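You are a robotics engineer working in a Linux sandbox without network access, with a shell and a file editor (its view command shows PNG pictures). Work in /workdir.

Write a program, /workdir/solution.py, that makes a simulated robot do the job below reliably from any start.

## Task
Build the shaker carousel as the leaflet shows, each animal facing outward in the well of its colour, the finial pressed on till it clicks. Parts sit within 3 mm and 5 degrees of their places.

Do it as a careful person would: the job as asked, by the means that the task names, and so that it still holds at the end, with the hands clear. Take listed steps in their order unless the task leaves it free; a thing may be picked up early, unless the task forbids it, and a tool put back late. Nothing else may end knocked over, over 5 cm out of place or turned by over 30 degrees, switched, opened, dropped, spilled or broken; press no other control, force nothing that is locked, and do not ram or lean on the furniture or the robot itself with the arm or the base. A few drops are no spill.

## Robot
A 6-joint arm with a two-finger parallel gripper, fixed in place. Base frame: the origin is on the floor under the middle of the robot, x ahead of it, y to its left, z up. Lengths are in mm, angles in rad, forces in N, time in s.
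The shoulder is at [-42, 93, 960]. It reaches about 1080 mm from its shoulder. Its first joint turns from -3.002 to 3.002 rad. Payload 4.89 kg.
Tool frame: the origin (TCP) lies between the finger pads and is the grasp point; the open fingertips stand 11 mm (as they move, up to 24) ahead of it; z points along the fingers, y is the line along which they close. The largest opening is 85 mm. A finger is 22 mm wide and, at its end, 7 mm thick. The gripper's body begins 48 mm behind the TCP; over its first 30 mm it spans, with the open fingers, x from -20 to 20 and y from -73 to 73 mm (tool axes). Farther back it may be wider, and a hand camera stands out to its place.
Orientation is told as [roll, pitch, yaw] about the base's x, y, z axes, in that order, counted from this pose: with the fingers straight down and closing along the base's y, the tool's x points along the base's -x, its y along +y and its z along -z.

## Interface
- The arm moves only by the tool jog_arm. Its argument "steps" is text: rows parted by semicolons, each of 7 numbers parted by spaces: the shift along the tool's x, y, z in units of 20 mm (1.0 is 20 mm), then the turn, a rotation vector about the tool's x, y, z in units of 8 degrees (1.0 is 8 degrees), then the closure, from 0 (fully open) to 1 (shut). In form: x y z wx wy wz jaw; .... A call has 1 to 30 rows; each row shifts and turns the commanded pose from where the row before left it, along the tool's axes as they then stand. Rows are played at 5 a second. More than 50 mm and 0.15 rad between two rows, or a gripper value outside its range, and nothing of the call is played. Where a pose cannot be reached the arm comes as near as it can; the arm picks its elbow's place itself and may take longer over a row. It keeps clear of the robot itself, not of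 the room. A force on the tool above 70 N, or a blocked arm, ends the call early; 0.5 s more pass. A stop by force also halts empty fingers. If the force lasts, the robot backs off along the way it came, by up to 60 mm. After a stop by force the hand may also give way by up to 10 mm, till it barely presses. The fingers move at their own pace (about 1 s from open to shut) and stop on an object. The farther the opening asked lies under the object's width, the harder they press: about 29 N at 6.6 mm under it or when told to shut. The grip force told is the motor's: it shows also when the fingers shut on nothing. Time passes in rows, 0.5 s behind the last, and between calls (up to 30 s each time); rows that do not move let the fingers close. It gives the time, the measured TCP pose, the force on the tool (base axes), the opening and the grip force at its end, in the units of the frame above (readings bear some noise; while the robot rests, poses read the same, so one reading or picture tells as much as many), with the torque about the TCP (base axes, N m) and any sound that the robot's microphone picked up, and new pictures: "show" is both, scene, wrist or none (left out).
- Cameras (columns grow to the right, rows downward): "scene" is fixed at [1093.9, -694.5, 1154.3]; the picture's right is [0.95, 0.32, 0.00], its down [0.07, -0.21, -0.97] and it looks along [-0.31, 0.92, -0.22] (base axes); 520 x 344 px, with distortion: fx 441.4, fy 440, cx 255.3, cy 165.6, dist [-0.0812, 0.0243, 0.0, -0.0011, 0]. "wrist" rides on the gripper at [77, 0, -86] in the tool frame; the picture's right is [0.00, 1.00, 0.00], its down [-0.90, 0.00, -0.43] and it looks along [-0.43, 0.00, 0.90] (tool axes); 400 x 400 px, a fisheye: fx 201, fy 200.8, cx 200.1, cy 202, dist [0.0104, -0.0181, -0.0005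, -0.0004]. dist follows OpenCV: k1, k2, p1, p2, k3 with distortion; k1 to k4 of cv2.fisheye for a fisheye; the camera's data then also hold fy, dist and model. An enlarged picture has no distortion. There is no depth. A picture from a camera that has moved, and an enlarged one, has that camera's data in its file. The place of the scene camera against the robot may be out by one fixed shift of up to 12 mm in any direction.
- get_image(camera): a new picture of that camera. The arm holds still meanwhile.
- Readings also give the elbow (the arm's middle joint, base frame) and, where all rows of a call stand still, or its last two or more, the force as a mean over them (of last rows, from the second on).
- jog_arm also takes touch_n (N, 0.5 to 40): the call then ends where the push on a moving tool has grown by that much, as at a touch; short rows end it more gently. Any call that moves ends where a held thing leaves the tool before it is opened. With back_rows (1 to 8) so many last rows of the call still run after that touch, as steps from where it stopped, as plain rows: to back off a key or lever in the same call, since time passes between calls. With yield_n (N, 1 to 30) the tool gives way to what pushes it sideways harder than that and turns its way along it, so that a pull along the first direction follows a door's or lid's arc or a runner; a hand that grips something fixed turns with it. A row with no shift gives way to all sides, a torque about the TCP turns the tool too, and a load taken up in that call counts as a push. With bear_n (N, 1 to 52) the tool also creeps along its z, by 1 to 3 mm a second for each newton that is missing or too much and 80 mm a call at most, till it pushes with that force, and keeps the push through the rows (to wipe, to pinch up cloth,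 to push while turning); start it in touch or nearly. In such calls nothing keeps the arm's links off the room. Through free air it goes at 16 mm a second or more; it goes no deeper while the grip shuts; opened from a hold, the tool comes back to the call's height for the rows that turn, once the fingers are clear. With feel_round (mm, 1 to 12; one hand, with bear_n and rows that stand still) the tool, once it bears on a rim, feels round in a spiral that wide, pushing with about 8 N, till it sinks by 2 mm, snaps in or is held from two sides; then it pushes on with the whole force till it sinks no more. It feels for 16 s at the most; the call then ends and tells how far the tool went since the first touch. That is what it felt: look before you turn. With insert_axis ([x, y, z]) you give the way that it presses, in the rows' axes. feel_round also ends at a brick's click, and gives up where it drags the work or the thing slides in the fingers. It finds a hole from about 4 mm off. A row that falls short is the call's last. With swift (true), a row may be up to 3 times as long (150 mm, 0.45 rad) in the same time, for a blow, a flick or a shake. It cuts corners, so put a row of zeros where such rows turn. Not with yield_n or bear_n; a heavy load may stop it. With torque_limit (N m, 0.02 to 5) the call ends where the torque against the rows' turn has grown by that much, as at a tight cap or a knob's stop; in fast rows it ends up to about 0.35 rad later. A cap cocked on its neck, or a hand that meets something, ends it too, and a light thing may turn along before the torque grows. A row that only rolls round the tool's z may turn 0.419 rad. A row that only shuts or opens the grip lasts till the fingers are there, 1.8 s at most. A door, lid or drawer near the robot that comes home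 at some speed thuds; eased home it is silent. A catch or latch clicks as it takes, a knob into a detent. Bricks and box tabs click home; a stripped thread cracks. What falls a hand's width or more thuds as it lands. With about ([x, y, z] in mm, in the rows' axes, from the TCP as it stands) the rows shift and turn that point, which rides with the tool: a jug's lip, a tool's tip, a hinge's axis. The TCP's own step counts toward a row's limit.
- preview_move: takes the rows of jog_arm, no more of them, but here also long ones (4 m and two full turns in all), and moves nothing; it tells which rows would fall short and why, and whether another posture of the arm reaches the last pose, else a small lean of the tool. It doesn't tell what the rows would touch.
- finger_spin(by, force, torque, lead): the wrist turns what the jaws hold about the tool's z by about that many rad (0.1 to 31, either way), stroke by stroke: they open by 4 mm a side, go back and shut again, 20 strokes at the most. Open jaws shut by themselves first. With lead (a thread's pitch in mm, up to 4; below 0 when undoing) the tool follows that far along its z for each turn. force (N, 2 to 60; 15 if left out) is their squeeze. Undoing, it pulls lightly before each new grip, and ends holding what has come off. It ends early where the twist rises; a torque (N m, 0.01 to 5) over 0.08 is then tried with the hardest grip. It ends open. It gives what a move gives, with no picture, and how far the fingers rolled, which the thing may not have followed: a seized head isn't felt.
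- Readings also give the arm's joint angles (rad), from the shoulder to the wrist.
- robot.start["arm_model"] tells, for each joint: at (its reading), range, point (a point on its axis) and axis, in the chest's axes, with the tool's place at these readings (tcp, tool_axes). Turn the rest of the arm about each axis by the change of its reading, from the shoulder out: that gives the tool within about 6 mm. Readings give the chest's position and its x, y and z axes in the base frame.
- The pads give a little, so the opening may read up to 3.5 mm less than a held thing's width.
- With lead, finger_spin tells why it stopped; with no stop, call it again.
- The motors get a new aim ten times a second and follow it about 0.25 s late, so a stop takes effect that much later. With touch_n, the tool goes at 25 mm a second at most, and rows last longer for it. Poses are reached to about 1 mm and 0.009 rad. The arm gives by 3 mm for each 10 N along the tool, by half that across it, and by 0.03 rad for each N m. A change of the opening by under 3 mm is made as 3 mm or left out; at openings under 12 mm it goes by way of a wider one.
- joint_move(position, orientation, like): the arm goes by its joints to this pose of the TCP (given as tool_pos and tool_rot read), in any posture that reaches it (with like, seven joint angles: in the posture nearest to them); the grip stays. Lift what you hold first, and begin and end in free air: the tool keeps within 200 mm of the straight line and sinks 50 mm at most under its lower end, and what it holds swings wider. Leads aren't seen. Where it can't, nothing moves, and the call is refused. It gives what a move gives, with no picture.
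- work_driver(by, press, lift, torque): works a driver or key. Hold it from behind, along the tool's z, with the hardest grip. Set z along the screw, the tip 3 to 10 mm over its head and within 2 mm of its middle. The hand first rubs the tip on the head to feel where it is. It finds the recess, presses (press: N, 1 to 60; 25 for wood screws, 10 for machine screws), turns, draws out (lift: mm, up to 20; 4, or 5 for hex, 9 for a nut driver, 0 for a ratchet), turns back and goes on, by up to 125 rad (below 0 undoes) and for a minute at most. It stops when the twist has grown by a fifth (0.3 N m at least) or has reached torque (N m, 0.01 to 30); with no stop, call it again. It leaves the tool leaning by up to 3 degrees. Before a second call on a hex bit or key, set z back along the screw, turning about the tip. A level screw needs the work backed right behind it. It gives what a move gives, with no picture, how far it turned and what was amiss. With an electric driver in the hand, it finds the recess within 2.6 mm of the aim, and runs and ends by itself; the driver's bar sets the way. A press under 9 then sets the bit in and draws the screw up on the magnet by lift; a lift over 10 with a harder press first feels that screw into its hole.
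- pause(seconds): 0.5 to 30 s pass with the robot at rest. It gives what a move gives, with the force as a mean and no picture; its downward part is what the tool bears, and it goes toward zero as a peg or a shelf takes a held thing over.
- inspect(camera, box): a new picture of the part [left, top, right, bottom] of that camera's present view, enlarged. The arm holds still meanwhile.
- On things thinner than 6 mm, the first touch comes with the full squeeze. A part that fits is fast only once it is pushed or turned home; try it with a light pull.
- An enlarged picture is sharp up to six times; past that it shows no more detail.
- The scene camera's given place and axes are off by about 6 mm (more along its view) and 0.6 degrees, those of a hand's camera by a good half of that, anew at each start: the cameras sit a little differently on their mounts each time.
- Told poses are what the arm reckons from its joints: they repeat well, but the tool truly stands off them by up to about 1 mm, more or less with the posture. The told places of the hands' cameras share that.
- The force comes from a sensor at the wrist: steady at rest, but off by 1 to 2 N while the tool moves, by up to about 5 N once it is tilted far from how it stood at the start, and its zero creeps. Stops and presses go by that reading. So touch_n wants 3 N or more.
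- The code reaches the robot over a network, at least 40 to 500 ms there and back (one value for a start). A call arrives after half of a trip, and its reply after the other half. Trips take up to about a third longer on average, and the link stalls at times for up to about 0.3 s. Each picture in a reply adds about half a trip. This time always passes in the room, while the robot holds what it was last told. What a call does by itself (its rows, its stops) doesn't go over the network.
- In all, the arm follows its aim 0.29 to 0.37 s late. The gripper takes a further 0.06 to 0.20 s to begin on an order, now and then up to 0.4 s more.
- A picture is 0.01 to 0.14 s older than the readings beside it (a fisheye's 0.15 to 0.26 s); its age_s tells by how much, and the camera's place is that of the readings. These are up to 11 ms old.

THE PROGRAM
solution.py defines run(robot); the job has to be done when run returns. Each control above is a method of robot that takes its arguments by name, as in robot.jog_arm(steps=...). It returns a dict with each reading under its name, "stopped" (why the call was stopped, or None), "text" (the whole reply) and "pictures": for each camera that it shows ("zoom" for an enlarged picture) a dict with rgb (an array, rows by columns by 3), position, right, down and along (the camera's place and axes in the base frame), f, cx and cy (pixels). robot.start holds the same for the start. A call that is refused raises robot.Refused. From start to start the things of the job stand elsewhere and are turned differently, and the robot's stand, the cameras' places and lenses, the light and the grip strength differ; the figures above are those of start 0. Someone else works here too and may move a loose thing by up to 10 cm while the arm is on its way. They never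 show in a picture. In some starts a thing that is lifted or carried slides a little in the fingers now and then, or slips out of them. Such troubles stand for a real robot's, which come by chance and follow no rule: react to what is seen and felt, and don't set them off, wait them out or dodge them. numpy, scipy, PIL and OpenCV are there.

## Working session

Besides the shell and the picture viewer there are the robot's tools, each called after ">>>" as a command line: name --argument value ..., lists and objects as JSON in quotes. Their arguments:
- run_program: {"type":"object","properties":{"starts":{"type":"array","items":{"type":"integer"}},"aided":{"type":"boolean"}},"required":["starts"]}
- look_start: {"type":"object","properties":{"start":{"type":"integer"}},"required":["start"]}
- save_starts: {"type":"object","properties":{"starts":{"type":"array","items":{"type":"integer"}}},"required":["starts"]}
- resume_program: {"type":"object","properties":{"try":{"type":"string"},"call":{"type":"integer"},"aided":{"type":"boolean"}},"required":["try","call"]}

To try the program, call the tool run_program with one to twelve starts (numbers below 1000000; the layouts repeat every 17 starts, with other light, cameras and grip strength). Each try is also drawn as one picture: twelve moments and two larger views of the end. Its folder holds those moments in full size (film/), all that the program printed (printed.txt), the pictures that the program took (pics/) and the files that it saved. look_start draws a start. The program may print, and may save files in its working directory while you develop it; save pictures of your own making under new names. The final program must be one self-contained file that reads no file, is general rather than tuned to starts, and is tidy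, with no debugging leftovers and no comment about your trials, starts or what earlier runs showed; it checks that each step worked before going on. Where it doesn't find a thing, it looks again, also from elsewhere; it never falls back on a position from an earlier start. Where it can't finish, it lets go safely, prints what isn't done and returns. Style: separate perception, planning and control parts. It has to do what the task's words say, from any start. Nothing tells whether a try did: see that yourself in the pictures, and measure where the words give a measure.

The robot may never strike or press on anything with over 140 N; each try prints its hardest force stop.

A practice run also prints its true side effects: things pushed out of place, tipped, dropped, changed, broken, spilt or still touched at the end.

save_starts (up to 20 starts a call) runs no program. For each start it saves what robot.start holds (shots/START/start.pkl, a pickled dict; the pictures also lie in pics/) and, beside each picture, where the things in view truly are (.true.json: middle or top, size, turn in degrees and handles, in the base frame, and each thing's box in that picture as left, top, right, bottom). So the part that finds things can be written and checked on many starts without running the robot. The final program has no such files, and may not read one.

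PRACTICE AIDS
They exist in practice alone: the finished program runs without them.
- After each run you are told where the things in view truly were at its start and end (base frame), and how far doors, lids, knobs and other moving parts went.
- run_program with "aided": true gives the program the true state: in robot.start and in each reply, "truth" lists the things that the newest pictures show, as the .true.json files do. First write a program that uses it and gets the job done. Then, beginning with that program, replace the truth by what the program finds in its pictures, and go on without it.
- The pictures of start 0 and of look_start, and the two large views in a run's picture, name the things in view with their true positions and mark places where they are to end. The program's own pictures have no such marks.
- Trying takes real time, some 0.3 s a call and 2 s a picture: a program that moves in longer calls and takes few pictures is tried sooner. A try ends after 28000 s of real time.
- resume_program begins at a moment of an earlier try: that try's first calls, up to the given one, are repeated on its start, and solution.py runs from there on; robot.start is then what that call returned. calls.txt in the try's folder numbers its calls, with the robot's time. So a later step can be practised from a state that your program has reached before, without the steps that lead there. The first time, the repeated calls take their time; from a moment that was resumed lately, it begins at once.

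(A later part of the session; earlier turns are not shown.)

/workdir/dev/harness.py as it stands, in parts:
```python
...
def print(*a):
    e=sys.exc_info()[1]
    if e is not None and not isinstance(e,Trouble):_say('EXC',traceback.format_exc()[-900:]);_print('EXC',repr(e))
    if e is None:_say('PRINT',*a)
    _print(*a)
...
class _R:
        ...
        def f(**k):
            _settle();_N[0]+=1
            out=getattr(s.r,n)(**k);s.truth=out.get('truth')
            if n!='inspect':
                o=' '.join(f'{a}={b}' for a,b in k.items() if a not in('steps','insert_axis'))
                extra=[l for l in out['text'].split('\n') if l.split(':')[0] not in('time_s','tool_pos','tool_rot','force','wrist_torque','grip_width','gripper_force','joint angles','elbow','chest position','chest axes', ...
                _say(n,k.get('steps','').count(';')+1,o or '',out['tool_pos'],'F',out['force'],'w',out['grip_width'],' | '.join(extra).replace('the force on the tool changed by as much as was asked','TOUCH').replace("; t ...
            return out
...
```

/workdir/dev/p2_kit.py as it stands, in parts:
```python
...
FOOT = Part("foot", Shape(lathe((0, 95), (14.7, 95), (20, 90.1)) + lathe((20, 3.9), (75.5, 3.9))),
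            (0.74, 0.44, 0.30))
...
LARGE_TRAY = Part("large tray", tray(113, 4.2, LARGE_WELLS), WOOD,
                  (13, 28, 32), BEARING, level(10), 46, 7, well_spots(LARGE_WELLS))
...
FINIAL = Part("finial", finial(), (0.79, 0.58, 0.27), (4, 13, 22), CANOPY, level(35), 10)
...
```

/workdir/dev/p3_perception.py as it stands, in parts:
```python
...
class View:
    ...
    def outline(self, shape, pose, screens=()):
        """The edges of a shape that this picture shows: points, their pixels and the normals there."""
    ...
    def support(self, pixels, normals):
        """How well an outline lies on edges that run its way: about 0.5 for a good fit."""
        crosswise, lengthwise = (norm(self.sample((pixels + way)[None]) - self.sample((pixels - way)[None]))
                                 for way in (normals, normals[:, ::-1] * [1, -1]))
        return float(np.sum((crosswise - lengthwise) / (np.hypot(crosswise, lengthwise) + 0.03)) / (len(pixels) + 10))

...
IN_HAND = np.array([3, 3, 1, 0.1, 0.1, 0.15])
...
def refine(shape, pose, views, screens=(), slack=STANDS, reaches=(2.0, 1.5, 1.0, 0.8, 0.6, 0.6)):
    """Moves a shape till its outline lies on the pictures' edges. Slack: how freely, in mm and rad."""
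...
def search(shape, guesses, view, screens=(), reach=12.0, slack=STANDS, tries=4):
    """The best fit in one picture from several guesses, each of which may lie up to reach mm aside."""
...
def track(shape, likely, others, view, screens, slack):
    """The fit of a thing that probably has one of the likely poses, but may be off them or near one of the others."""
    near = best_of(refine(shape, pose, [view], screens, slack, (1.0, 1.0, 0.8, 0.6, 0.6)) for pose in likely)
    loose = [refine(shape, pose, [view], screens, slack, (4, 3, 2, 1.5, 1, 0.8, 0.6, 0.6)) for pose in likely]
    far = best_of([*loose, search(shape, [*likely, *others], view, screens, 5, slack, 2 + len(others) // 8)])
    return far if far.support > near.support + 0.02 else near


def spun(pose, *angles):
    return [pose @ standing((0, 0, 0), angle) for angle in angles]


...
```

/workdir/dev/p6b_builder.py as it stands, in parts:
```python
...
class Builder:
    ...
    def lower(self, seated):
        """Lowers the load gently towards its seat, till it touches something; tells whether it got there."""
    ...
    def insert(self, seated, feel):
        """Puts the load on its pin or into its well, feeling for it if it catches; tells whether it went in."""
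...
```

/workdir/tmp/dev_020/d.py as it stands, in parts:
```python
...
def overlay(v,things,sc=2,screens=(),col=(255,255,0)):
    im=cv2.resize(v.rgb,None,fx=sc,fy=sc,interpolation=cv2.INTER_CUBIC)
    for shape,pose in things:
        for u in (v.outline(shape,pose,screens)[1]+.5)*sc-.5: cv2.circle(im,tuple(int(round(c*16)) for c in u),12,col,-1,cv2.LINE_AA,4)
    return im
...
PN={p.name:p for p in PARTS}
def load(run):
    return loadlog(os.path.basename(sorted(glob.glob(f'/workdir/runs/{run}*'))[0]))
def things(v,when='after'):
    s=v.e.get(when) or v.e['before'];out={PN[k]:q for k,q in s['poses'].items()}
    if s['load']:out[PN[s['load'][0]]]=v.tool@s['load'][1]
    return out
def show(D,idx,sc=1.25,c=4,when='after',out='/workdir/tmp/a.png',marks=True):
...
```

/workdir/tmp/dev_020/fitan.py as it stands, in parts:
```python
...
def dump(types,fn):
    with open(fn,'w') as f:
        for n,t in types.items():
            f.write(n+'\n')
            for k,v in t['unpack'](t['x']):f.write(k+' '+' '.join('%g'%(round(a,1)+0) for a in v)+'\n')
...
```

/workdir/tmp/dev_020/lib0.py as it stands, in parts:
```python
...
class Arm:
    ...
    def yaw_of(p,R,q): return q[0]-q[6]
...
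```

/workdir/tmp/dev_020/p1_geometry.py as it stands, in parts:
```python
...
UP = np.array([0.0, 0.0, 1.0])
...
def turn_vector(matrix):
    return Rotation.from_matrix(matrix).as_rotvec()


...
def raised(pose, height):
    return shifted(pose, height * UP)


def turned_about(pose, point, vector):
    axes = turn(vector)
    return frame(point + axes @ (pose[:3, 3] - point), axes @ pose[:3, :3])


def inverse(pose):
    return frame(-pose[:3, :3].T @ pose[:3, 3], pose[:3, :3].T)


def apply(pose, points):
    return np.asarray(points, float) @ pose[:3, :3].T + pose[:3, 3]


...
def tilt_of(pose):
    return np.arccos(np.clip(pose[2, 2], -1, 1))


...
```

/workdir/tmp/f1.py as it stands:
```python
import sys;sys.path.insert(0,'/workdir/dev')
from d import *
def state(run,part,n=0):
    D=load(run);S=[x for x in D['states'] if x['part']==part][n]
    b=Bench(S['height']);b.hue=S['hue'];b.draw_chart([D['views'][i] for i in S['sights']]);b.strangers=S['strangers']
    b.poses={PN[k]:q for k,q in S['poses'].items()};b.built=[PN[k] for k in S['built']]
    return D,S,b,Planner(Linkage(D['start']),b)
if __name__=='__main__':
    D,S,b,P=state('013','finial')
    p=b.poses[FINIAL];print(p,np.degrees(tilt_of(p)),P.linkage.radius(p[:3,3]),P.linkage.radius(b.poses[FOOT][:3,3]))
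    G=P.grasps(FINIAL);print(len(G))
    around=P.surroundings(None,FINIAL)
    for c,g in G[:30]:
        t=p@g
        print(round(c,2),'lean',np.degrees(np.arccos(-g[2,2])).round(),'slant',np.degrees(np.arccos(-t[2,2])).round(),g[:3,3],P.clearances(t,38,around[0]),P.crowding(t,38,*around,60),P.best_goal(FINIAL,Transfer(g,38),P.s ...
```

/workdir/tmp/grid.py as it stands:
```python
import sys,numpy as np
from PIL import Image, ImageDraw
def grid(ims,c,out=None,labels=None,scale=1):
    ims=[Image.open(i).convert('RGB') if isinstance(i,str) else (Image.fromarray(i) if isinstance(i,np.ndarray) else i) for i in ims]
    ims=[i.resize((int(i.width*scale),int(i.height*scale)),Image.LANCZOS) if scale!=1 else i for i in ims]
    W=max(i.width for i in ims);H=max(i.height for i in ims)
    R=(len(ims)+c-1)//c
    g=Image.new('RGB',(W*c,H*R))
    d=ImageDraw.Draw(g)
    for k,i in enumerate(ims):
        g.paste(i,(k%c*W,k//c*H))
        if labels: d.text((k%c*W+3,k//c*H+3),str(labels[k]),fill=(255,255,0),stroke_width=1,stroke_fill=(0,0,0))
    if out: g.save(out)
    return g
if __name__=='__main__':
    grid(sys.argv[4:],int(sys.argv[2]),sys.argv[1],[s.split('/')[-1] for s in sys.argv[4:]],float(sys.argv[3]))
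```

View /workdir/tmp/a.png

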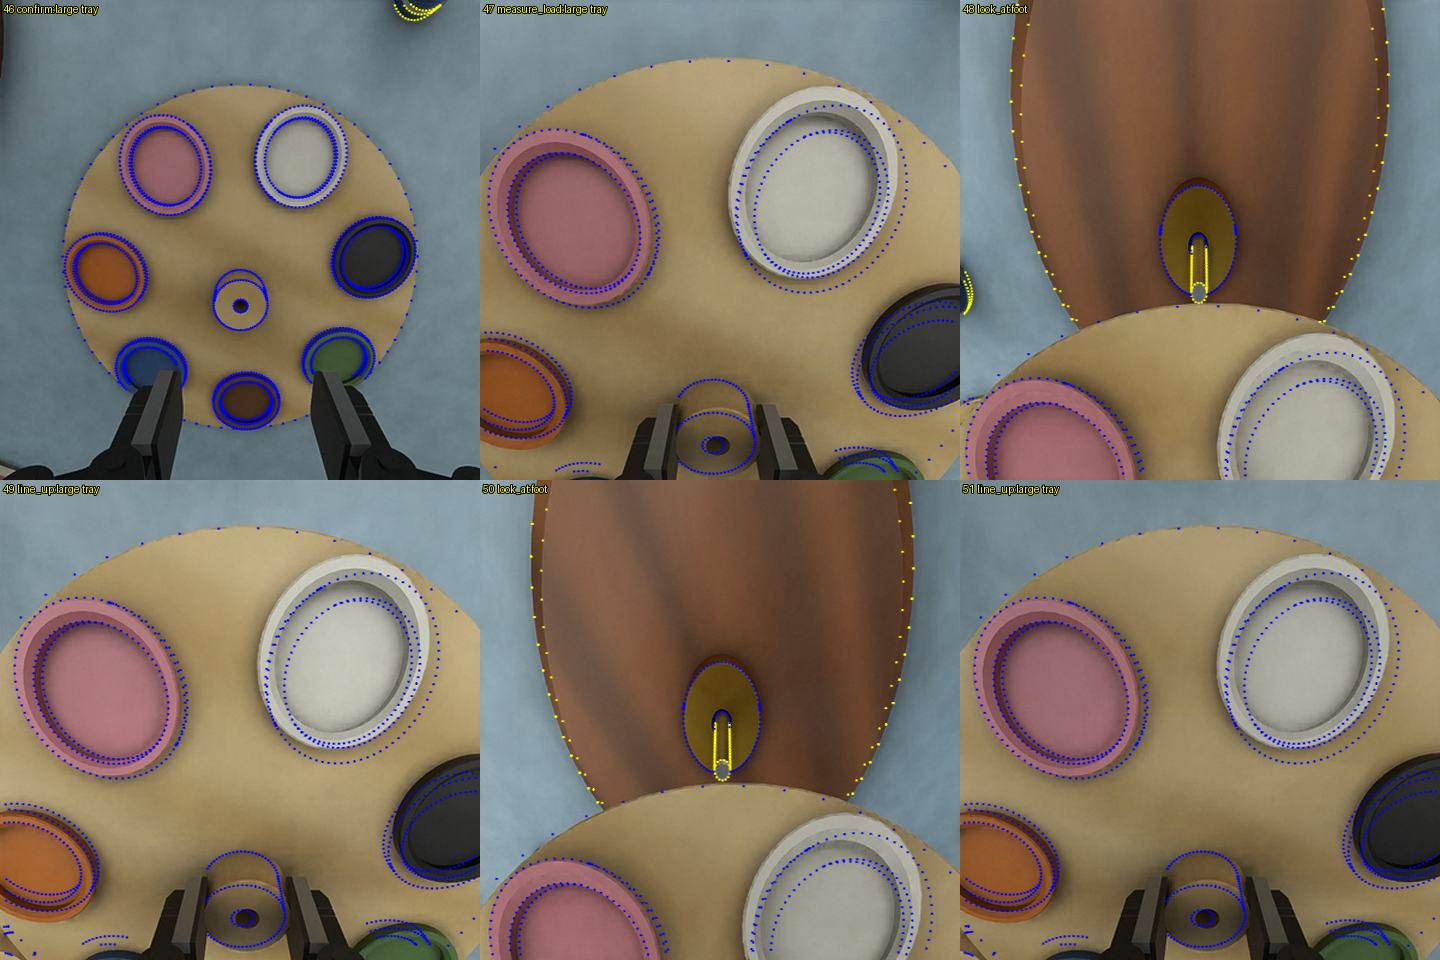

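```bash
cd /workdir; cat > tmp/h1.py <<'E'
import sys;sys.path.insert(0,'/workdir/dev')
from d import *
D=load('022_start47')
for i in (46,47,49,51):
    v=D['views'][i]
    print(i,[t for t in v.e['truth'] if 'large' in str(t).lower() or 'lower' in str(t).lower()][:1], v.tool[:3,3])
v=D['views'][47];ld=v.e['before']['load'][1];pose=v.tool@ld;print(pose)
pads=apply(v.tool,10*UP)
G=[raised(turned_about(p,pads,s*v.tool[:3,1]),-d) for p,s,d in product(spun(pose,-.1,-.05,0,.05,.1),np.linspace(-.3,.3,13),(0,2,4,6,8,11))]
t=time.time();f=search(LARGE_TRAY.shape,G,v,(),5,IN_HAND*[1,1,2,1,1,1],12);print(f.support,time.time()-t)
d=inverse(v.tool)@f.pose;print(d,ld,np.degrees(turn_vector(d[:3,:3]@ld[:3,:3].T)))
cv2.imwrite('tmp/a.png',overlay(v,[(LARGE_TRAY.shape,f.pose)],2,col=(0,0,255))[...,::-1])
E
python3 tmp/h1.py
```

```text
46 [{'name': 'large tray', 'centre': [814.0, 453.0, 754.0], 'size': [226.0, 226.0, 28.0], 'yaw': -90.0, 'tilt': 0, 'foot_top_z': [740.0, 768.0]}] [813.7 454.2 876.3]
47 [{'name': 'large tray', 'centre': [815.0, 453.0, 783.0], 'size': [226.0, 226.0, 28.0], 'yaw': -86.0, 'tilt': 0, 'foot_top_z': [769.0, 798.0]}] [815.2 453.  807.5]
49 [{'name': 'large tray', 'centre': [744.0, 200.0, 852.0], 'size': [226.0, 226.0, 28.0], 'yaw': -110.0, 'tilt': 6, 'foot_top_z': [822.0, 882.0]}] [741.7 199.6 876.3]
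51 [{'name': 'large tray', 'centre': [744.0, 199.0, 853.0], 'size': [226.0, 226.0, 28.0], 'yaw': -110.0, 'tilt': 6, 'foot_top_z': [823.0, 882.0]}] [741.8 199.1 876.3]
[[ -1.     0.     0.   814.38]
 [ -0.    -1.     0.   452.98]
 [  0.     0.     1.   770.79]
 [  0.     0.     0.     1.  ]]
0.6253001689910889 6.005315542221069
[[ 0.95  0.32  0.    0.28]
 [ 0.32 -0.95 -0.    0.08]
 [ 0.    0.   -1.   36.83]
 [ 0.    0.    0.    1.  ]] [[ 0.92  0.38 -0.    0.9 ]
 [ 0.38 -0.92 -0.    0.4 ]
 [-0.01 -0.   -1.   36.7 ]
 [ 0.    0.    0.    1.  ]] [ 0.04 -0.55 -3.84]
```

```bash
cd /workdir; dev/lg 022_start35 "=== add finial" 46 170
```

```text
[421 p114] === add finial
[421 p114] transfer finial ('lean 90 dir 0 open 38', [-18.2, -0.0, 14.2])
[424 p115] confirm finial sup 0.57 at [252. 689.9 751.7] d [-1.6 -1.7 -2. ] rot [1.7 1.2 0.3]
[424 p115] confirm finial sup 0.44 at [252.8 690.3 755.1] d [0.3 0.5 1.4] rot [-0.5 -0.2 -0.1]
[426 p115] jog_arm 7 touch_n=6 [235.6, 696.0, 770.0] F [-0.8, -0.3, -0.5] w 38.2 
[429 p116] measure_load sup 0.56 at [252.5 691.4 783.5] d [-0.5 0.8 -1.5] rot [-0.8 0.8 -0.1]
[430 p116] jog_arm 28 [318.0, 681.0, 955.6] F [-1.0, 0.4, -1.3] w 0.0 heard: thud | stopped in row 10: the held thing left the tool (meas)
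[431 p116] TROUBLE the finial has slipped out of the fingers
[435 p117] measure_built large tray sup 0.56 at [569.7 594. 770.3] d [ 0.7 0.7 -0.2] rot [-0.1 -0. -0.1]
[437 p118] measure_built small tray sup 0.44 at [570. 594.4 864.3] d [ 0.2 0.4 -0.2] rot [-0. 0. 0.1]
[439 p119] measure_built large tray sup 0.48 at [569.9 594.1 770.9] d [-0.1 -0.2 0.5] rot [-0. -0.1 0.1]
[439 p119] sits_right white hen sup 0.45 at [655. 587.7 777.8] d [ 0.3 -0.2 0.3] rot [ 0. -0.1 0.2]
[439 p119] CHECK white hen True [ 0.3 -0.2 0.3] [0.1 0.4]
[442 p120] measure_built large tray sup 0.53 at [569.6 594.6 770.9] d [-0.3 0.5 0.4] rot [-0. -0. 0.1]
[442 p120] sits_right blue rabbit sup 0.44 at [496.7 636.1 777.5] d [ 0.8 -0.8 0.1] rot [ 0.1 0.1 -1.3]
[442 p120] CHECK blue rabbit True [-1.1 0.3 0.1] [ 0.1 -1.8]
[444 p121] measure_built large tray sup 0.53 at [569.5 594.2 770.6] d [-0.1 -0.4 0.1] rot [ 0. -0. -0.]
[444 p121] sits_right green owl sup 0.54 at [544.7 511.9 776.6] d [ 0.2 -1.1 -0.4] rot [-0.2 0. -0.7]
[444 p121] CHECK green owl True [ 1. 0.5 -0.4] [ 0.2 -0.1]
[446 p122] measure_built large tray sup 0.48 at [570.3 593.1 770.3] d [ 0.8 -1.1 -0.2] rot [-0. -0.1 0.1]
[446 p122] sits_right pink pig sup 0.43 at [627.7 655.1 777.1] d [-0.2 -0.6 0.2] rot [ 0. -0.1 -6.8]
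[446 p122] CHECK pink pig False [-0.5 -0.2 0.2] [ 0.1 -7.1]
[448 p123] measure_built large tray sup 0.37 at [569.8 594.6 770.5] d [-0.5 1.4 0. ] rot [ 0. 0. -0.3]
[448 p123] sits_right pink pig sup 0.38 at [627.4 656.2 777. ] d [-0.3 -0.6 0.1] rot [-0. -0.1 8.1]
[448 p123] CHECK pink pig True [-0.6 -0.2 0.1] [0.1 1. ]
[450 p124] measure_built large tray sup 0.54 at [569.5 594.4 770.9] d [-0.3 -0.2 0.4] rot [-0.1 -0. 0.1]
[450 p124] sits_right brown bear sup 0.45 at [491.3 563.9 777.4] d [0.9 0.6 0. ] rot [0. 0.1 0.2]
[450 p124] CHECK brown bear True [-1.1 -0.3 0. ] [0.1 0.2]
[452 p125] measure_built large tray sup 0.50 at [569.6 594.3 770.6] d [ 0.1 -0.1 0.1] rot [0. 0.1 0. ]
[452 p125] sits_right black cat sup 0.38 at [617.2 523.6 777.2] d [-0.4 -0.5 0.2] rot [-0.1 0. 0.1]
[452 p125] CHECK black cat True [ 0.2 -0.6 0.2] [ 0.1 -0.6]
[454 p126] measure_built large tray sup 0.48 at [569.9 594.4 770.7] d [0.2 0.1 0.2] rot [ 0. -0. 0.1]
[454 p126] sits_right orange fox sup 0.42 at [556.9 679.3 777.2] d [-0. 0.9 -0. ] rot [-0. -0.1 0.4]
[454 p126] CHECK orange fox True [ 0.9 -0.1 -0. ] [0.1 3.1]
[456 p127] measure_built small tray sup 0.43 at [570.2 594.1 864.6] d [ 0.3 -0.4 0.1] rot [-0. 0.1 -0.3]
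[456 p127] sits_right yellow hen sup 0.47 at [623.6 590.3 871.2] d [ 0.4 -0.1 0.2] rot [ 0.2 -0.1 -0.4]
[456 p127] CHECK yellow hen True [ 0.4 -0. 0.2] [0.2 0.5]
[458 p128] measure_built small tray sup 0.52 at [569.9 594.6 864. ] d [-0.3 0.5 -0.5] rot [-0. 0. 0.1]
[458 p128] sits_right red dog sup 0.44 at [518.3 598.6 870.1] d [ 1.4 0.4 -0.4] rot [-0.1 -0. 0.1]
[458 p128] CHECK red dog True [-1.3 -0.5 -0.4] [0.1 0. ]
[460 p129] measure_built small tray sup 0.41 at [570.6 594.1 864. ] d [ 0.7 -0.5 -0.5] rot [0. 0. 0.3]
[460 p129] sits_right purple owl sup 0.51 at [573.5 648.1 870.2] d [-0.5 1. -0.3] rot [-0.1 -0.1 -0.6]
[460 p129] CHECK purple owl True [ 0.9 0.5 -0.3] [ 0.2 -0.9]
[462 p130] measure_built small tray sup 0.47 at [569.6 594.6 864.3] d [-1. 0.5 -0.2] rot [-0. 0.1 -0.3]
[462 p130] sits_right teal bear sup 0.51 at [566. 540.7 871.1] d [ 0. -0.9 0.3] rot [ 0.1 0.1 -0.1]
[462 p130] CHECK teal bear True [0.9 0.1 0.3] [ 0.3 -1.1]
```

```bash
cd /workdir; dev/lg 022_start35 "identify finial" 400 170 | awk '/p1[4-9][0-9]/' | head -24; cat > tmp/h2.py <<'E'
import sys;sys.path.insert(0,'/workdir/tmp')
from f1 import *
D,S,b,P=state('022_start35','finial',1)
print(b.poses[FINIAL],b.poses[FOOT][:3,3],P.linkage.shoulder)
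idx=[i for i,v in enumerate(D['views']) if v.e['call']>S['call']-8][:4]
for i in idx:print(i,D['views'][i].tag,[t for t in D['views'][i].e['truth'] if t['name'] in('finial','large tray')])
show(D,idx[:3],1.1,3)
E
python3 tmp/h2.py
```

```text
[484 p141] identify finial sup 0.30 at [458.8 531. 740.8] d [ 4.1 -0.1 0. ] rot [ 0. -0. -0.1]
[484 p141] identify finial sup 0.64 at [450.5 536. 753.4] d [ 9. -2.7 -0.3] rot [ 1.5 -0. 0.2]
[486 p142] cross_check finial sup 0.48 at [449.6 536.4 754.2] d [-0.7 0.2 0.5] rot [ 0.1 -0.2 0.1]
[486 p142] === add finial
[486 p142] transfer finial None
[486 p142] transfer finial None
[486 p142] transfer finial ('lean 97 dir -270 open 47', [-13.6, -12.5, 12.5])
[489 p143] confirm finial sup 0.55 at [449.3 535.7 752.1] d [-0.3 -0.7 -2.2] rot [-0. -1.2 -0. ]
[489 p143] confirm finial sup 0.55 at [449.8 535.9 753.7] d [0.6 0.4 0.2] rot [ 0.1 1.2 -0. ]
[491 p143] jog_arm 8 touch_n=6 [455.6, 516.1, 784.6] F [-1.5, -1.0, 1.9] w 47.2 stopped in row 6: TOUCH (line)
[491 p143] TROUBLE the fingers met something at the finial
[518 p155] identify finial sup 0.32 at [458.9 531. 740.8] d [3.7 1.2 0. ] rot [ 0. -0. -0.]
[518 p155] identify finial sup 0.63 at [450.7 536. 753.3] d [ 8.6 -1.4 -0.4] rot [ 1.6 -0.1 0.7]
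[520 p156] cross_check finial sup 0.49 at [449.7 536.4 754.3] d [-0.7 0.3 0.6] rot [ 0.1 -0.2 0.1]
[520 p156] === add finial
[520 p156] transfer finial None
[520 p156] transfer finial None
[520 p156] transfer finial ('lean 97 dir 90 open 47', [-13.7, -12.3, 12.5])
[523 p157] confirm finial sup 0.55 at [449.2 535.8 752.2] d [-0.5 -0.6 -2.1] rot [-0. -1.2 -0. ]
[523 p157] confirm finial sup 0.55 at [449.7 536. 753.8] d [0.6 0.4 0.3] rot [0.2 1.1 0. ]
[525 p157] jog_arm 8 touch_n=6 [455.7, 516.6, 784.4] F [-1.6, -2.6, 1.4] w 47.5 stopped in row 6: TOUCH (line)
[525 p157] TROUBLE the fingers met something at the finial
[549 p168] identify finial sup 0.30 at [459. 531.1 740.8] d [4.4 0.9 0. ] rot [ 0. -0. -0.1]
[549 p168] identify finial sup 0.63 at [450.6 536.2 753.5] d [ 9.2 -1.6 -0.2] rot [ 1.5 -0.1 0.7]
[[ -0.19   0.53   0.83 449.59]
 [  0.11   0.85  -0.51 536.4 ]
 [ -0.98  -0.    -0.22 754.22]
 [  0.     0.     0.     1.  ]] [569.59 594.57 740.48] [ 60.1   0.  959.9]
139 sweep: [{'name': 'large tray', 'centre': [570.0, 594.0, 784.0], 'size': [226.0, 226.0, 28.0], 'yaw': 86.0, 'tilt': 0, 'foot_top_z': [770.0, 798.0]}]
140 sweep: [{'name': 'large tray', 'centre': [570.0, 594.0, 784.0], 'size': [226.0, 226.0, 28.0], 'yaw': 86.0, 'tilt': 0, 'foot_top_z': [770.0, 798.0]}]
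141 look_at:finial [{'name': 'large tray', 'centre': [570.0, 594.0, 784.0], 'size': [226.0, 226.0, 28.0], 'yaw': 86.0, 'tilt': 0, 'foot_top_z': [770.0, 798.0]}]
142 look_at:finial [{'name': 'large tray', 'centre': [570.0, 594.0, 784.0], 'size': [226.0, 226.0, 28.0], 'yaw': 86.0, 'tilt': 0, 'foot_top_z': [770.0, 798.0]}]
```

View /workdir/tmp/a.png

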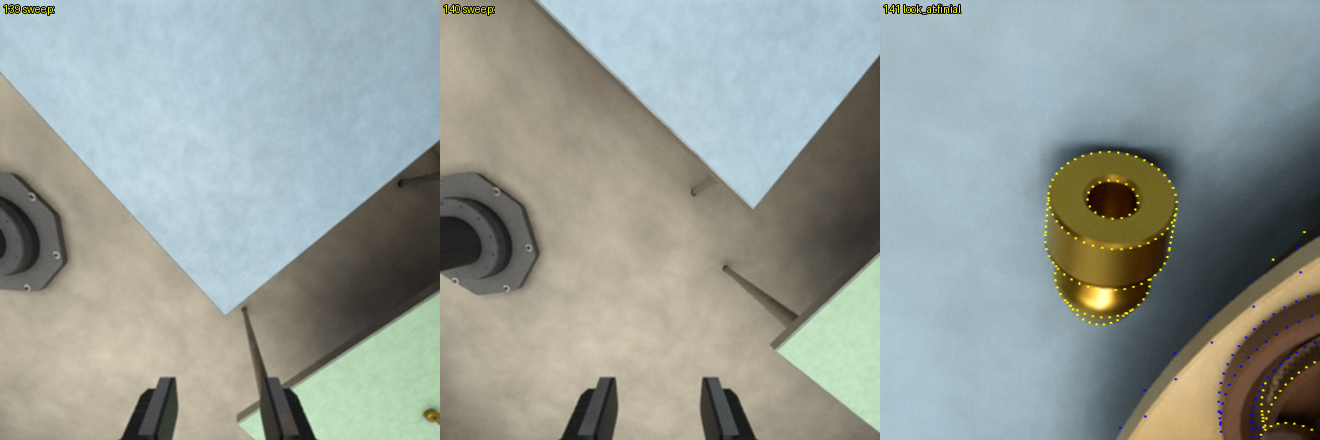

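```bash
cd /workdir; dev/lg 022_start43 "=== add brown bear" 22 150; echo; dev/lg 022_start46 "=== add brown bear" 14 150; echo;  dev/lg 022_start48 "=== add green owl" 22 150
```

```text
[189 p64] === add brown bear
[189 p64] transfer brown bear ('lean 20 dir 38 open 50', [-1.7, -1.3, 43.7])
[192 p65] confirm brown bear sup 0.53 at [1030.6 166.6 739.6] d [ 0.3 -0.4 -0.2] rot [ 0. -0. -0.8]
[192 p65] confirm brown bear sup 0.52 at [1030.8 166.8 739.4] d [ 0.1 0.2 -0.2] rot [ 0. -0. 0.5]
[194 p65] jog_arm 14 touch_n=6 [1029.1, 166.7, 782.6] F [0.2, -0.1, 0.7] w 49.6 
[197 p66] measure_load sup 0.48 at [1030.3 167.4 770. ] d [-0.1 0.2 0.5] rot [-0. -0.1 0.5]
[199 p67] holds_as_before sup 0.50 at [648.3 409.3 797.9] d [-0.1 0. -0. ] rot [ 0. 0.1 -0.1]
[199 p67] measure_built large tray sup 0.56 at [578.9 459.2 769.9] d [-0.5 -0.3 0.3] rot [-0.1 0.1 -0.2]
[200 p67] jog_arm 1 touch_n=5 [646.1, 408.1, 840.6] F [1.2, 0.2, -0.2] w 31.5 
[201 p67] jog_arm 3 touch_n=4.5 [646.2, 408.2, 829.3] F [1.1, 0.2, -0.5] w 31.5 
[202 p67] jog_arm 9 touch_n=3.5 [646.0, 408.2, 821.2] F [0.2, -0.5, -0.2] w 31.3 
[203 p67] jog_arm 2 touch_n=3.5 [645.7, 408.4, 819.8] F [0.3, -0.3, -0.3] w 31.3 
[206 p68] measure_built large tray sup 0.57 at [579.2 459.2 769.8] d [ 0.3 -0. 0.3] rot [-0. 0.1 -0. ]
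[206 p68] sits_right brown bear sup 0.53 at [646.9 408.4 776.4] d [-0.5 -0.1 -0.1] rot [-0. -0. 8.]
[206 p68] CHECK brown bear False [-0.3 -0.4 -0.1] [0. 8.]
[208 p69] measure_built large tray sup 0.56 at [579.1 459.1 770. ] d [-0.1 -0.1 0.5] rot [-0. 0. 0.]
[208 p69] sits_right brown bear sup 0.50 at [646.9 408.2 776.5] d [-0.4 -0.2 -0. ] rot [0.1 0. 1. ]
[208 p69] CHECK brown bear False [-0.2 -0.4 -0. ] [0.1 9. ]
[210 p70] measure_built large tray sup 0.54 at [579.3 459.4 769.9] d [0.2 0.3 0.4] rot [0. 0.1 0.1]
[210 p70] sits_right brown bear sup 0.48 at [647.3 408.9 776.5] d [-0.3 0. -0. ] rot [-0. -0. -0.7]
[210 p70] CHECK brown bear False [-0.3 -0.2 -0. ] [0. 8.4]
[210 p70] TROUBLE the brown bear does not sit right

[189 p61] === add brown bear
[189 p61] transfer brown bear ('lean 10 dir -8 open 50', [1.1, -0.1, 42.9])
[192 p62] confirm brown bear sup 0.58 at [842.3 325. 740. ] d [ 0.1 0.2 -0.1] rot [ 0. -0. 0.6]
[192 p62] confirm brown bear sup 0.51 at [842.2 324.9 739.9] d [-0.1 -0.2 -0.1] rot [-0. -0. -0.4]
[194 p62] jog_arm 14 touch_n=6 [842.5, 325.7, 782.3] F [0.0, 0.2, 1.0] w 50.5 
[197 p63] measure_load sup 0.45 at [842.7 326.6 769.9] d [0.6 2. 0.2] rot [ 0.2 -1.9 -0.2]
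[197 p63] TROUBLE the brown bear cannot be put there as it is held
[199 p64] measure_load sup 0.43 at [710.2 236. 780.5] d [-0.1 0. 0.3] rot [ 0.1 -0. -0.1]
[200 p64] jog_arm 10 touch_n=4 [710.4, 237.3, 788.0] F [0.5, 0.7, 0.1] w 32.5 
[201 p64] jog_arm 10 touch_n=4 [710.8, 236.8, 783.5] F [0.5, 0.8, 0.4] w 32.5 stopped in row 6: TOUCH (line)
[206 p65] identify brown bear sup 0.56 at [709.8 235.3 740.1] d [-0. -0.9 -0.1] rot [ 0. -0. 2.1]
[228 p76] === add brown bear
[228 p76] transfer brown bear ('lean 10 dir 0 open 50', [1.1, 0.0, 42.9])
[231 p77] confirm brown bear sup 0.58 at [709.8 235.5 740.1] d [-0. 0.2 -0. ] rot [-0. -0. 0.]

[159 p53] === add green owl
[159 p53] transfer green owl ('lean 0 dir 0 open 52', [0.0, 0.0, 39.2])
[162 p54] confirm green owl sup 0.53 at [713.5 329.7 740.1] d [ 0.5 0.3 -0.1] rot [-0. -0. -0.1]
[162 p54] confirm green owl sup 0.53 at [713.4 329.8 739.9] d [-0.1 0. -0.2] rot [ 0. -0. 0.1]
[164 p54] jog_arm 14 touch_n=6 [713.3, 329.4, 778.4] F [-0.5, -0.6, 0.3] w 52.4 
[167 p55] measure_load sup 0.54 at [713.6 329.6 769.2] d [ 0.5 -0.3 -0. ] rot [-0. -0.3 0.2]
[169 p56] holds_as_before sup 0.58 at [457. 575.7 802.3] d [0.1 0. 0.6] rot [ 0. -0.8 4.2]
[169 p56] measure_built large tray sup 0.59 at [470.3 492.1 770.4] d [ 0. -0.1 0. ] rot [-0. 0. -0.]
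[170 p56] jog_arm 1 touch_n=5 [458.2, 575.4, 840.2] F [-0.7, -0.9, -0.6] w 34.6 
[171 p56] jog_arm 4 touch_n=4.5 [458.1, 576.1, 824.6] F [-0.6, -0.5, -0.3] w 34.6 
[172 p56] jog_arm 9 touch_n=3.5 [458.0, 576.2, 817.3] F [-0.4, -0.4, -0.6] w 34.6 
[173 p56] jog_arm 2 touch_n=3.5 [457.9, 575.9, 814.7] F [-0.7, -0.6, -0.5] w 34.6 
[176 p57] measure_built large tray sup 0.63 at [470. 492.2 770.1] d [-0.3 0.1 -0.3] rot [ 0.1 -0. -0. ]
[176 p57] sits_right green owl sup 0.53 at [458. 575.7 776.3] d [ 0.3 -0.6 -0.1] rot [-0. -0.1 4.5]
[176 p57] CHECK green owl False [-0.6 -0.2 -0.1] [0.1 5. ]
[178 p58] measure_built large tray sup 0.63 at [470.8 491.9 770.9] d [ 0.8 -0.2 0.5] rot [-0.1 -0.1 -0. ]
[178 p58] sits_right green owl sup 0.50 at [458.8 575.7 777.1] d [ 0.3 -0.4 -0.4] rot [ 0.1 -0.1 -0.2]
[178 p58] CHECK green owl False [-0.4 -0.3 -0.4] [0.1 4.9]
[180 p59] measure_built large tray sup 0.62 at [470. 492.1 770.5] d [-0.8 0.1 0.2] rot [0. 0. 0.]
[180 p59] sits_right green owl sup 0.49 at [457.7 575.7 777.1] d [ 0. -0.5 0. ] rot [-0.1 0. -0.8]
[180 p59] CHECK green owl False [-0.5 0. 0. ] [0.1 4. ]
[180 p59] TROUBLE the green owl does not sit right
```

```bash
cd /workdir; ls runs | tail -42 | tr '\n' ' '; nproc; cat > tmp/h3.py <<'E'
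import sys;sys.path.insert(0,'/workdir/dev')
from d import *
from multiprocessing import Pool
def one(run):
    try:D=load(run)
    except Exception:return []
    out=[]
    for i,v in enumerate(D['views']):
        ld=v.e['before'] and v.e['before']['load']
        if not ld or not v.tag.startswith(('measure_load','line_up')) or not v.e['truth']:continue
        part=PN[ld[0]]
        if not part.folds:continue
        T=[t for t in v.e['truth'] if t['name'].startswith(part.name)]
        if not T:continue
        T=T[0];pose=v.tool@ld[1]
        if T.get('tilt',0)>12 or tilt_of(pose)>.2:continue
        per=2*np.pi/(1 if part.is_animal else part.folds)
        def err(p):
            e=yaw_of(p)-np.radians(T['yaw']-90);return np.degrees((e+per/2)%per-per/2)
        s0=v.support(*v.outline(part.shape,pose)[1:])
        a=track(part.shape,[pose],[],v,(),IN_HAND)
        fs=[refine(part.shape,p,[v],(),IN_HAND) for p in spun(pose,-.2,-.1,-.05,.05,.1,.2)]
        out.append((run,i,v.tag,T.get('tilt',0),err(pose),s0,err(a.pose),a.support,[(err(f.pose),f.support) for f in fs]))
    return out
if __name__=='__main__':
    runs=sorted(os.path.basename(p) for p in glob.glob('/workdir/runs/02[012]_*'))
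    with Pool(2,maxtasksperchild=1) as P:R=sum(P.map(one,runs,1),[])
    pickle.dump(R,open('/workdir/tmp/h3.pkl','wb'));print(len(R))
E
time python3 tmp/h3.py
```

```text
009_start111 009_start114 009_start116 009_start117 009_start118 010_start0 011_start0 012_start0 012_start10 012_start3 013_start3 014_start3 015_start3 016_start3 017_start3 018_start3 019_start17 019_start27 019_start36 019_start39 020_start35 020_start38 020_start40 020_start41 020_start42 020_start43 020_start44 020_start56 021_start45 021_start46 021_start47 021_start48 022_start35 022_start41 022_start43 022_start45 022_start46 022_start47 022_start48 022_start49 022_start50 022_start54 2
76
real	0m31.160s
user	0m55.580s
sys	0m4.015s
```

```bash
cd /workdir; python3 - <<'E'
import sys;sys.path.insert(0,'/workdir/dev')
from d import *
D=load('022_start43')
print([t['name'] for t in D['truth']])
for i in (65,66,67,68):print(i,D['views'][i].tag,[t for t in D['views'][i].e['truth'] if 'bear' in t['name'] and 'ring' not in t['name']], np.degrees(yaw_of(things(D['views'][i])[PN['brown bear']]))+90)
E
```

```text
['carousel foot', 'brass bearing', 'large tray', 'hen shaker', 'pig shaker', 'fox shaker', 'rabbit shaker', 'bear shaker', 'owl shaker', 'cat shaker', 'thick column', 'small tray', 'hen shaker', 'owl shaker', 'dog shaker', 'bear shaker']
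65 confirm:brown bear [{'name': 'bear shaker', 'centre': [1031.0, 168.0, 775.0], 'size': [37.0, 37.0, 70.0], 'yaw': 72.0, 'tilt': 0, 'foot_top_z': [740.0, 810.0]}, {'name': 'bear shaker', 'centre': [654.0, 273.0, 775.0], 'size': [37.0, 37.0, 70.0], 'yaw': -18.0, 'tilt': 0, 'foot_top_z': [740.0, 810.0]}] 71.7279764556126
66 measure_load:brown bear [{'name': 'bear shaker', 'centre': [1031.0, 168.0, 805.0], 'size': [37.0, 37.0, 70.0], 'yaw': 72.0, 'tilt': 0, 'foot_top_z': [770.0, 840.0]}, {'name': 'bear shaker', 'centre': [654.0, 273.0, 775.0], 'size': [37.0, 37.0, 70.0], 'yaw': -18.0, 'tilt': 0, 'foot_top_z': [740.0, 810.0]}] 72.26067598200144
67 line_up:brown bear [{'name': 'bear shaker', 'centre': [649.0, 410.0, 833.0], 'size': [37.0, 37.0, 70.0], 'yaw': 53.0, 'tilt': 0, 'foot_top_z': [798.0, 868.0]}, {'name': 'bear shaker', 'centre': [654.0, 273.0, 775.0], 'size': [37.0, 37.0, 70.0], 'yaw': -18.0, 'tilt': 0, 'foot_top_z': [740.0, 810.0]}] 53.43912797777833
68 check:brown bear [{'name': 'bear shaker', 'centre': [648.0, 409.0, 811.0], 'size': [37.0, 37.0, 70.0], 'yaw': 62.0, 'tilt': 0, 'foot_top_z': [776.0, 846.0]}, {'name': 'bear shaker', 'centre': [654.0, 273.0, 775.0], 'size': [37.0, 37.0, 70.0], 'yaw': -18.0, 'tilt': 0, 'foot_top_z': [740.0, 810.0]}] 61.425293437924346
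```

```bash
cd /workdir; sed -i "s/T=\[t for t in v.e\['truth'\] if t\['name'\].startswith(part.name)\]/T=sorted([t for t in v.e['truth'] if part.name.split()[-1] in t['name']],key=lambda t:norm(t['centre']-v.tool[:3,3]))/" tmp/h3.py; time python3 tmp/h3.py; python3 - <<'E'
import pickle,numpy as np
R=pickle.load(open('/workdir/tmp/h3.pkl','rb'))
R=[r for r in R if 'canopy' not in r[2]]
e0=np.array([r[4] for r in R]);e1=np.array([r[6] for r in R]);eb=np.array([max(r[8]+[(r[6],r[7]+.02)],key=lambda x:x[1])[0] for r in R])
lu=np.array([r[2].startswith('line_up') for r in R])
for n,e in(('prior',e0),('track',e1),('best',eb)):
    for m,k in(('lu',lu),('ml',~lu)):print(n,m,np.percentile(abs(e[k]),[50,90,97,100]).round(1),k.sum())
for r,b in zip(R,eb):
    if abs(r[4])>2.5 or abs(r[6])>2.2 or abs(b)>2.2:print(r[0][4:],r[1],r[2],r[3],'prior %.1f %.2f track %.1f %.2f'%r[4:8],'best %.1f %.2f'%max(r[8],key=lambda x:x[1]))
E
```

```text
520
prior lu [ 0.3  2.3  5.7 13.4] 223
prior ml [ 0.3  3.9  7.2 25.9] 297
track lu [0.3 0.7 2.2 4.4] 223
track ml [ 0.3  0.9  3.2 18.7] 297
best lu [0.3 0.7 1.3 3.9] 223
best ml [ 0.3  0.9  2.2 18.7] 297
start38 50 measure_load:blue rabbit 0 prior -1.6 0.27 track -2.3 0.36 best -4.6 0.38
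start40 47 line_up:white hen 5 prior 4.1 0.17 track 0.5 0.41 best 1.8 0.39
start40 48 measure_load:white hen 6 prior 4.1 0.14 track 0.2 0.37 best 6.4 0.30
start40 55 measure_load:green owl 2 prior -3.9 0.12 track -2.9 0.16 best -6.6 0.19
start40 56 measure_load:green owl 2 prior -4.2 0.12 track -7.3 0.17 best -7.5 0.17
start40 124 line_up:purple owl 0 prior 8.2 0.33 track -0.3 0.54 best -0.2 0.54
start40 125 measure_load:purple owl 0 prior 8.2 0.30 track -0.1 0.54 best -0.1 0.54
start41 79 measure_load:small tray 0 prior 4.5 0.36 track 0.3 0.60 best 0.3 0.60
start42 41 measure_load:large tray 0 prior -5.1 0.32 track -3.9 0.39 best -0.4 0.64
start42 43 line_up:large tray 0 prior -3.9 0.41 track -3.9 0.42 best -0.4 0.64
start42 78 measure_load:small tray 0 prior 4.1 0.38 track 0.4 0.62 best 0.4 0.62
start43 60 line_up:large tray 7 prior -7.2 0.11 track -3.9 0.25 best -1.1 0.27
start43 61 measure_load:large tray 7 prior -7.2 0.12 track -4.3 0.26 best -1.1 0.29
start43 68 measure_load:blue rabbit 0 prior -0.1 0.30 track -0.8 0.36 best -2.2 0.40
start43 85 line_up:black cat 0 prior 4.3 0.25 track 1.0 0.38 best 1.1 0.39
start43 86 measure_load:black cat 0 prior 4.3 0.23 track 0.5 0.41 best 0.6 0.41
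start43 97 measure_load:small tray 0 prior 4.3 0.43 track 0.2 0.61 best 0.2 0.61
start56 48 measure_load:blue rabbit 0 prior -1.3 0.19 track 2.7 0.34 best -2.9 0.35
start56 56 measure_load:pink pig 0 prior -25.6 0.09 track -18.7 0.23 best -19.4 0.20
start56 57 measure_load:pink pig 0 prior -25.9 0.11 track -18.0 0.25 best -18.2 0.20
start56 78 measure_load:black cat 0 prior 6.8 0.02 track 10.2 0.14 best -2.9 0.12
start56 93 line_up:black cat 1 prior 3.8 0.26 track 0.4 0.37 best 0.0 0.39
start56 94 measure_load:black cat 1 prior 3.8 0.21 track 1.0 0.41 best 1.0 0.41
start56 123 line_up:teal bear 1 prior 6.6 0.24 track -0.5 0.42 best -0.6 0.42
start56 124 measure_load:teal bear 1 prior 6.6 0.19 track -0.3 0.41 best -0.2 0.41
start47 84 measure_load:large tray 0 prior -3.8 0.33 track -2.4 0.42 best -0.5 0.63
start48 57 measure_load:green owl 0 prior 10.2 0.26 track 0.0 0.57 best -0.1 0.57
start48 68 measure_load:purple owl 0 prior -7.2 0.20 track 0.0 0.54 best 0.0 0.54
start48 69 measure_load:purple owl 0 prior -2.9 0.46 track -0.1 0.57 best -0.1 0.57
start35 98 line_up:purple owl 2 prior 4.7 0.41 track -0.0 0.57 best -0.0 0.57
start35 99 measure_load:purple owl 2 prior 4.6 0.40 track -0.1 0.60 best -0.1 0.60
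start35 103 line_up:teal bear 1 prior 13.4 0.27 track 1.0 0.51 best 1.0 0.51
start35 104 measure_load:teal bear 1 prior 13.4 0.25 track 0.7 0.52 best 0.7 0.52
start41 95 measure_load:small tray 0 prior 4.5 0.35 track 0.3 0.60 best 0.3 0.60
start43 45 line_up:large tray 1 prior -7.4 0.20 track -4.4 0.39 best -1.1 0.57
start43 46 measure_load:large tray 1 prior -7.4 0.21 track -4.4 0.40 best -1.0 0.57
start43 50 line_up:white hen 1 prior 5.3 0.22 track 0.4 0.41 best 0.1 0.43
start43 51 measure_load:white hen 1 prior 5.3 0.20 track 0.2 0.41 best 0.1 0.42
start43 89 line_up:black cat 1 prior 4.0 0.34 track 0.8 0.45 best 0.7 0.45
start43 90 measure_load:black cat 1 prior 4.0 0.33 track 0.9 0.42 best 0.9 0.43
start43 101 measure_load:small tray 0 prior 4.4 0.41 track 0.3 0.61 best 0.3 0.61
start45 59 measure_load:pink pig 0 prior 18.3 0.16 track 10.1 0.27 best 1.2 0.33
start46 94 measure_load:small tray 0 prior -2.9 0.41 track -0.4 0.59 best -0.4 0.59
start47 47 measure_load:large tray 0 prior -3.7 0.32 track -3.4 0.35 best 0.1 0.62
start47 49 line_up:large tray 6 prior -3.5 0.40 track -3.2 0.44 best 0.1 0.45
start47 51 line_up:large tray 6 prior -3.2 0.38 track -2.8 0.44 best 0.3 0.43
start47 53 line_up:large tray 6 prior -3.4 0.38 track -3.0 0.44 best 0.2 0.44
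start48 42 measure_load:large tray 0 prior -3.6 0.31 track -1.4 0.40 best 0.5 0.60
start48 56 line_up:green owl 0 prior -4.7 0.52 track -0.5 0.58 best -0.5 0.58
start48 78 line_up:pink pig 3 prior -4.6 0.22 track -0.1 0.47 best -0.0 0.46
start48 79 measure_load:pink pig 3 prior -4.6 0.16 track -0.5 0.41 best 0.2 0.42
start48 98 measure_load:small tray 0 prior 3.9 0.37 track -0.4 0.61 best -0.4 0.61
start49 48 line_up:white hen 5 prior -5.1 0.17 track 0.2 0.38 best -11.5 0.30
start49 49 measure_load:white hen 5 prior -5.1 0.12 track 0.0 0.35 best -10.9 0.26
start49 53 line_up:blue rabbit 1 prior 8.3 0.24 track -0.7 0.39 best -0.7 0.39
start49 54 measure_load:blue rabbit 1 prior 8.3 0.22 track 3.1 0.35 best -0.7 0.33
start49 58 line_up:green owl 0 prior -7.1 0.31 track -0.4 0.50 best -0.1 0.49
start49 59 measure_load:green owl 0 prior -7.1 0.27 track -0.3 0.50 best -0.2 0.50
start49 75 measure_load:orange fox 0 prior -4.0 0.13 track -0.6 0.39 best -0.1 0.41
start49 115 measure_load:teal bear 1 prior 5.1 0.31 track 0.0 0.45 best 0.1 0.45
start54 52 measure_load:blue rabbit 0 prior 2.2 0.25 track 2.3 0.40 best 2.2 0.40
start54 53 line_up:blue rabbit 2 prior 2.8 0.39 track 3.3 0.39 best -0.8 0.41
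real	1m35.143s
user	2m58.419s
sys	0m4.399s
```

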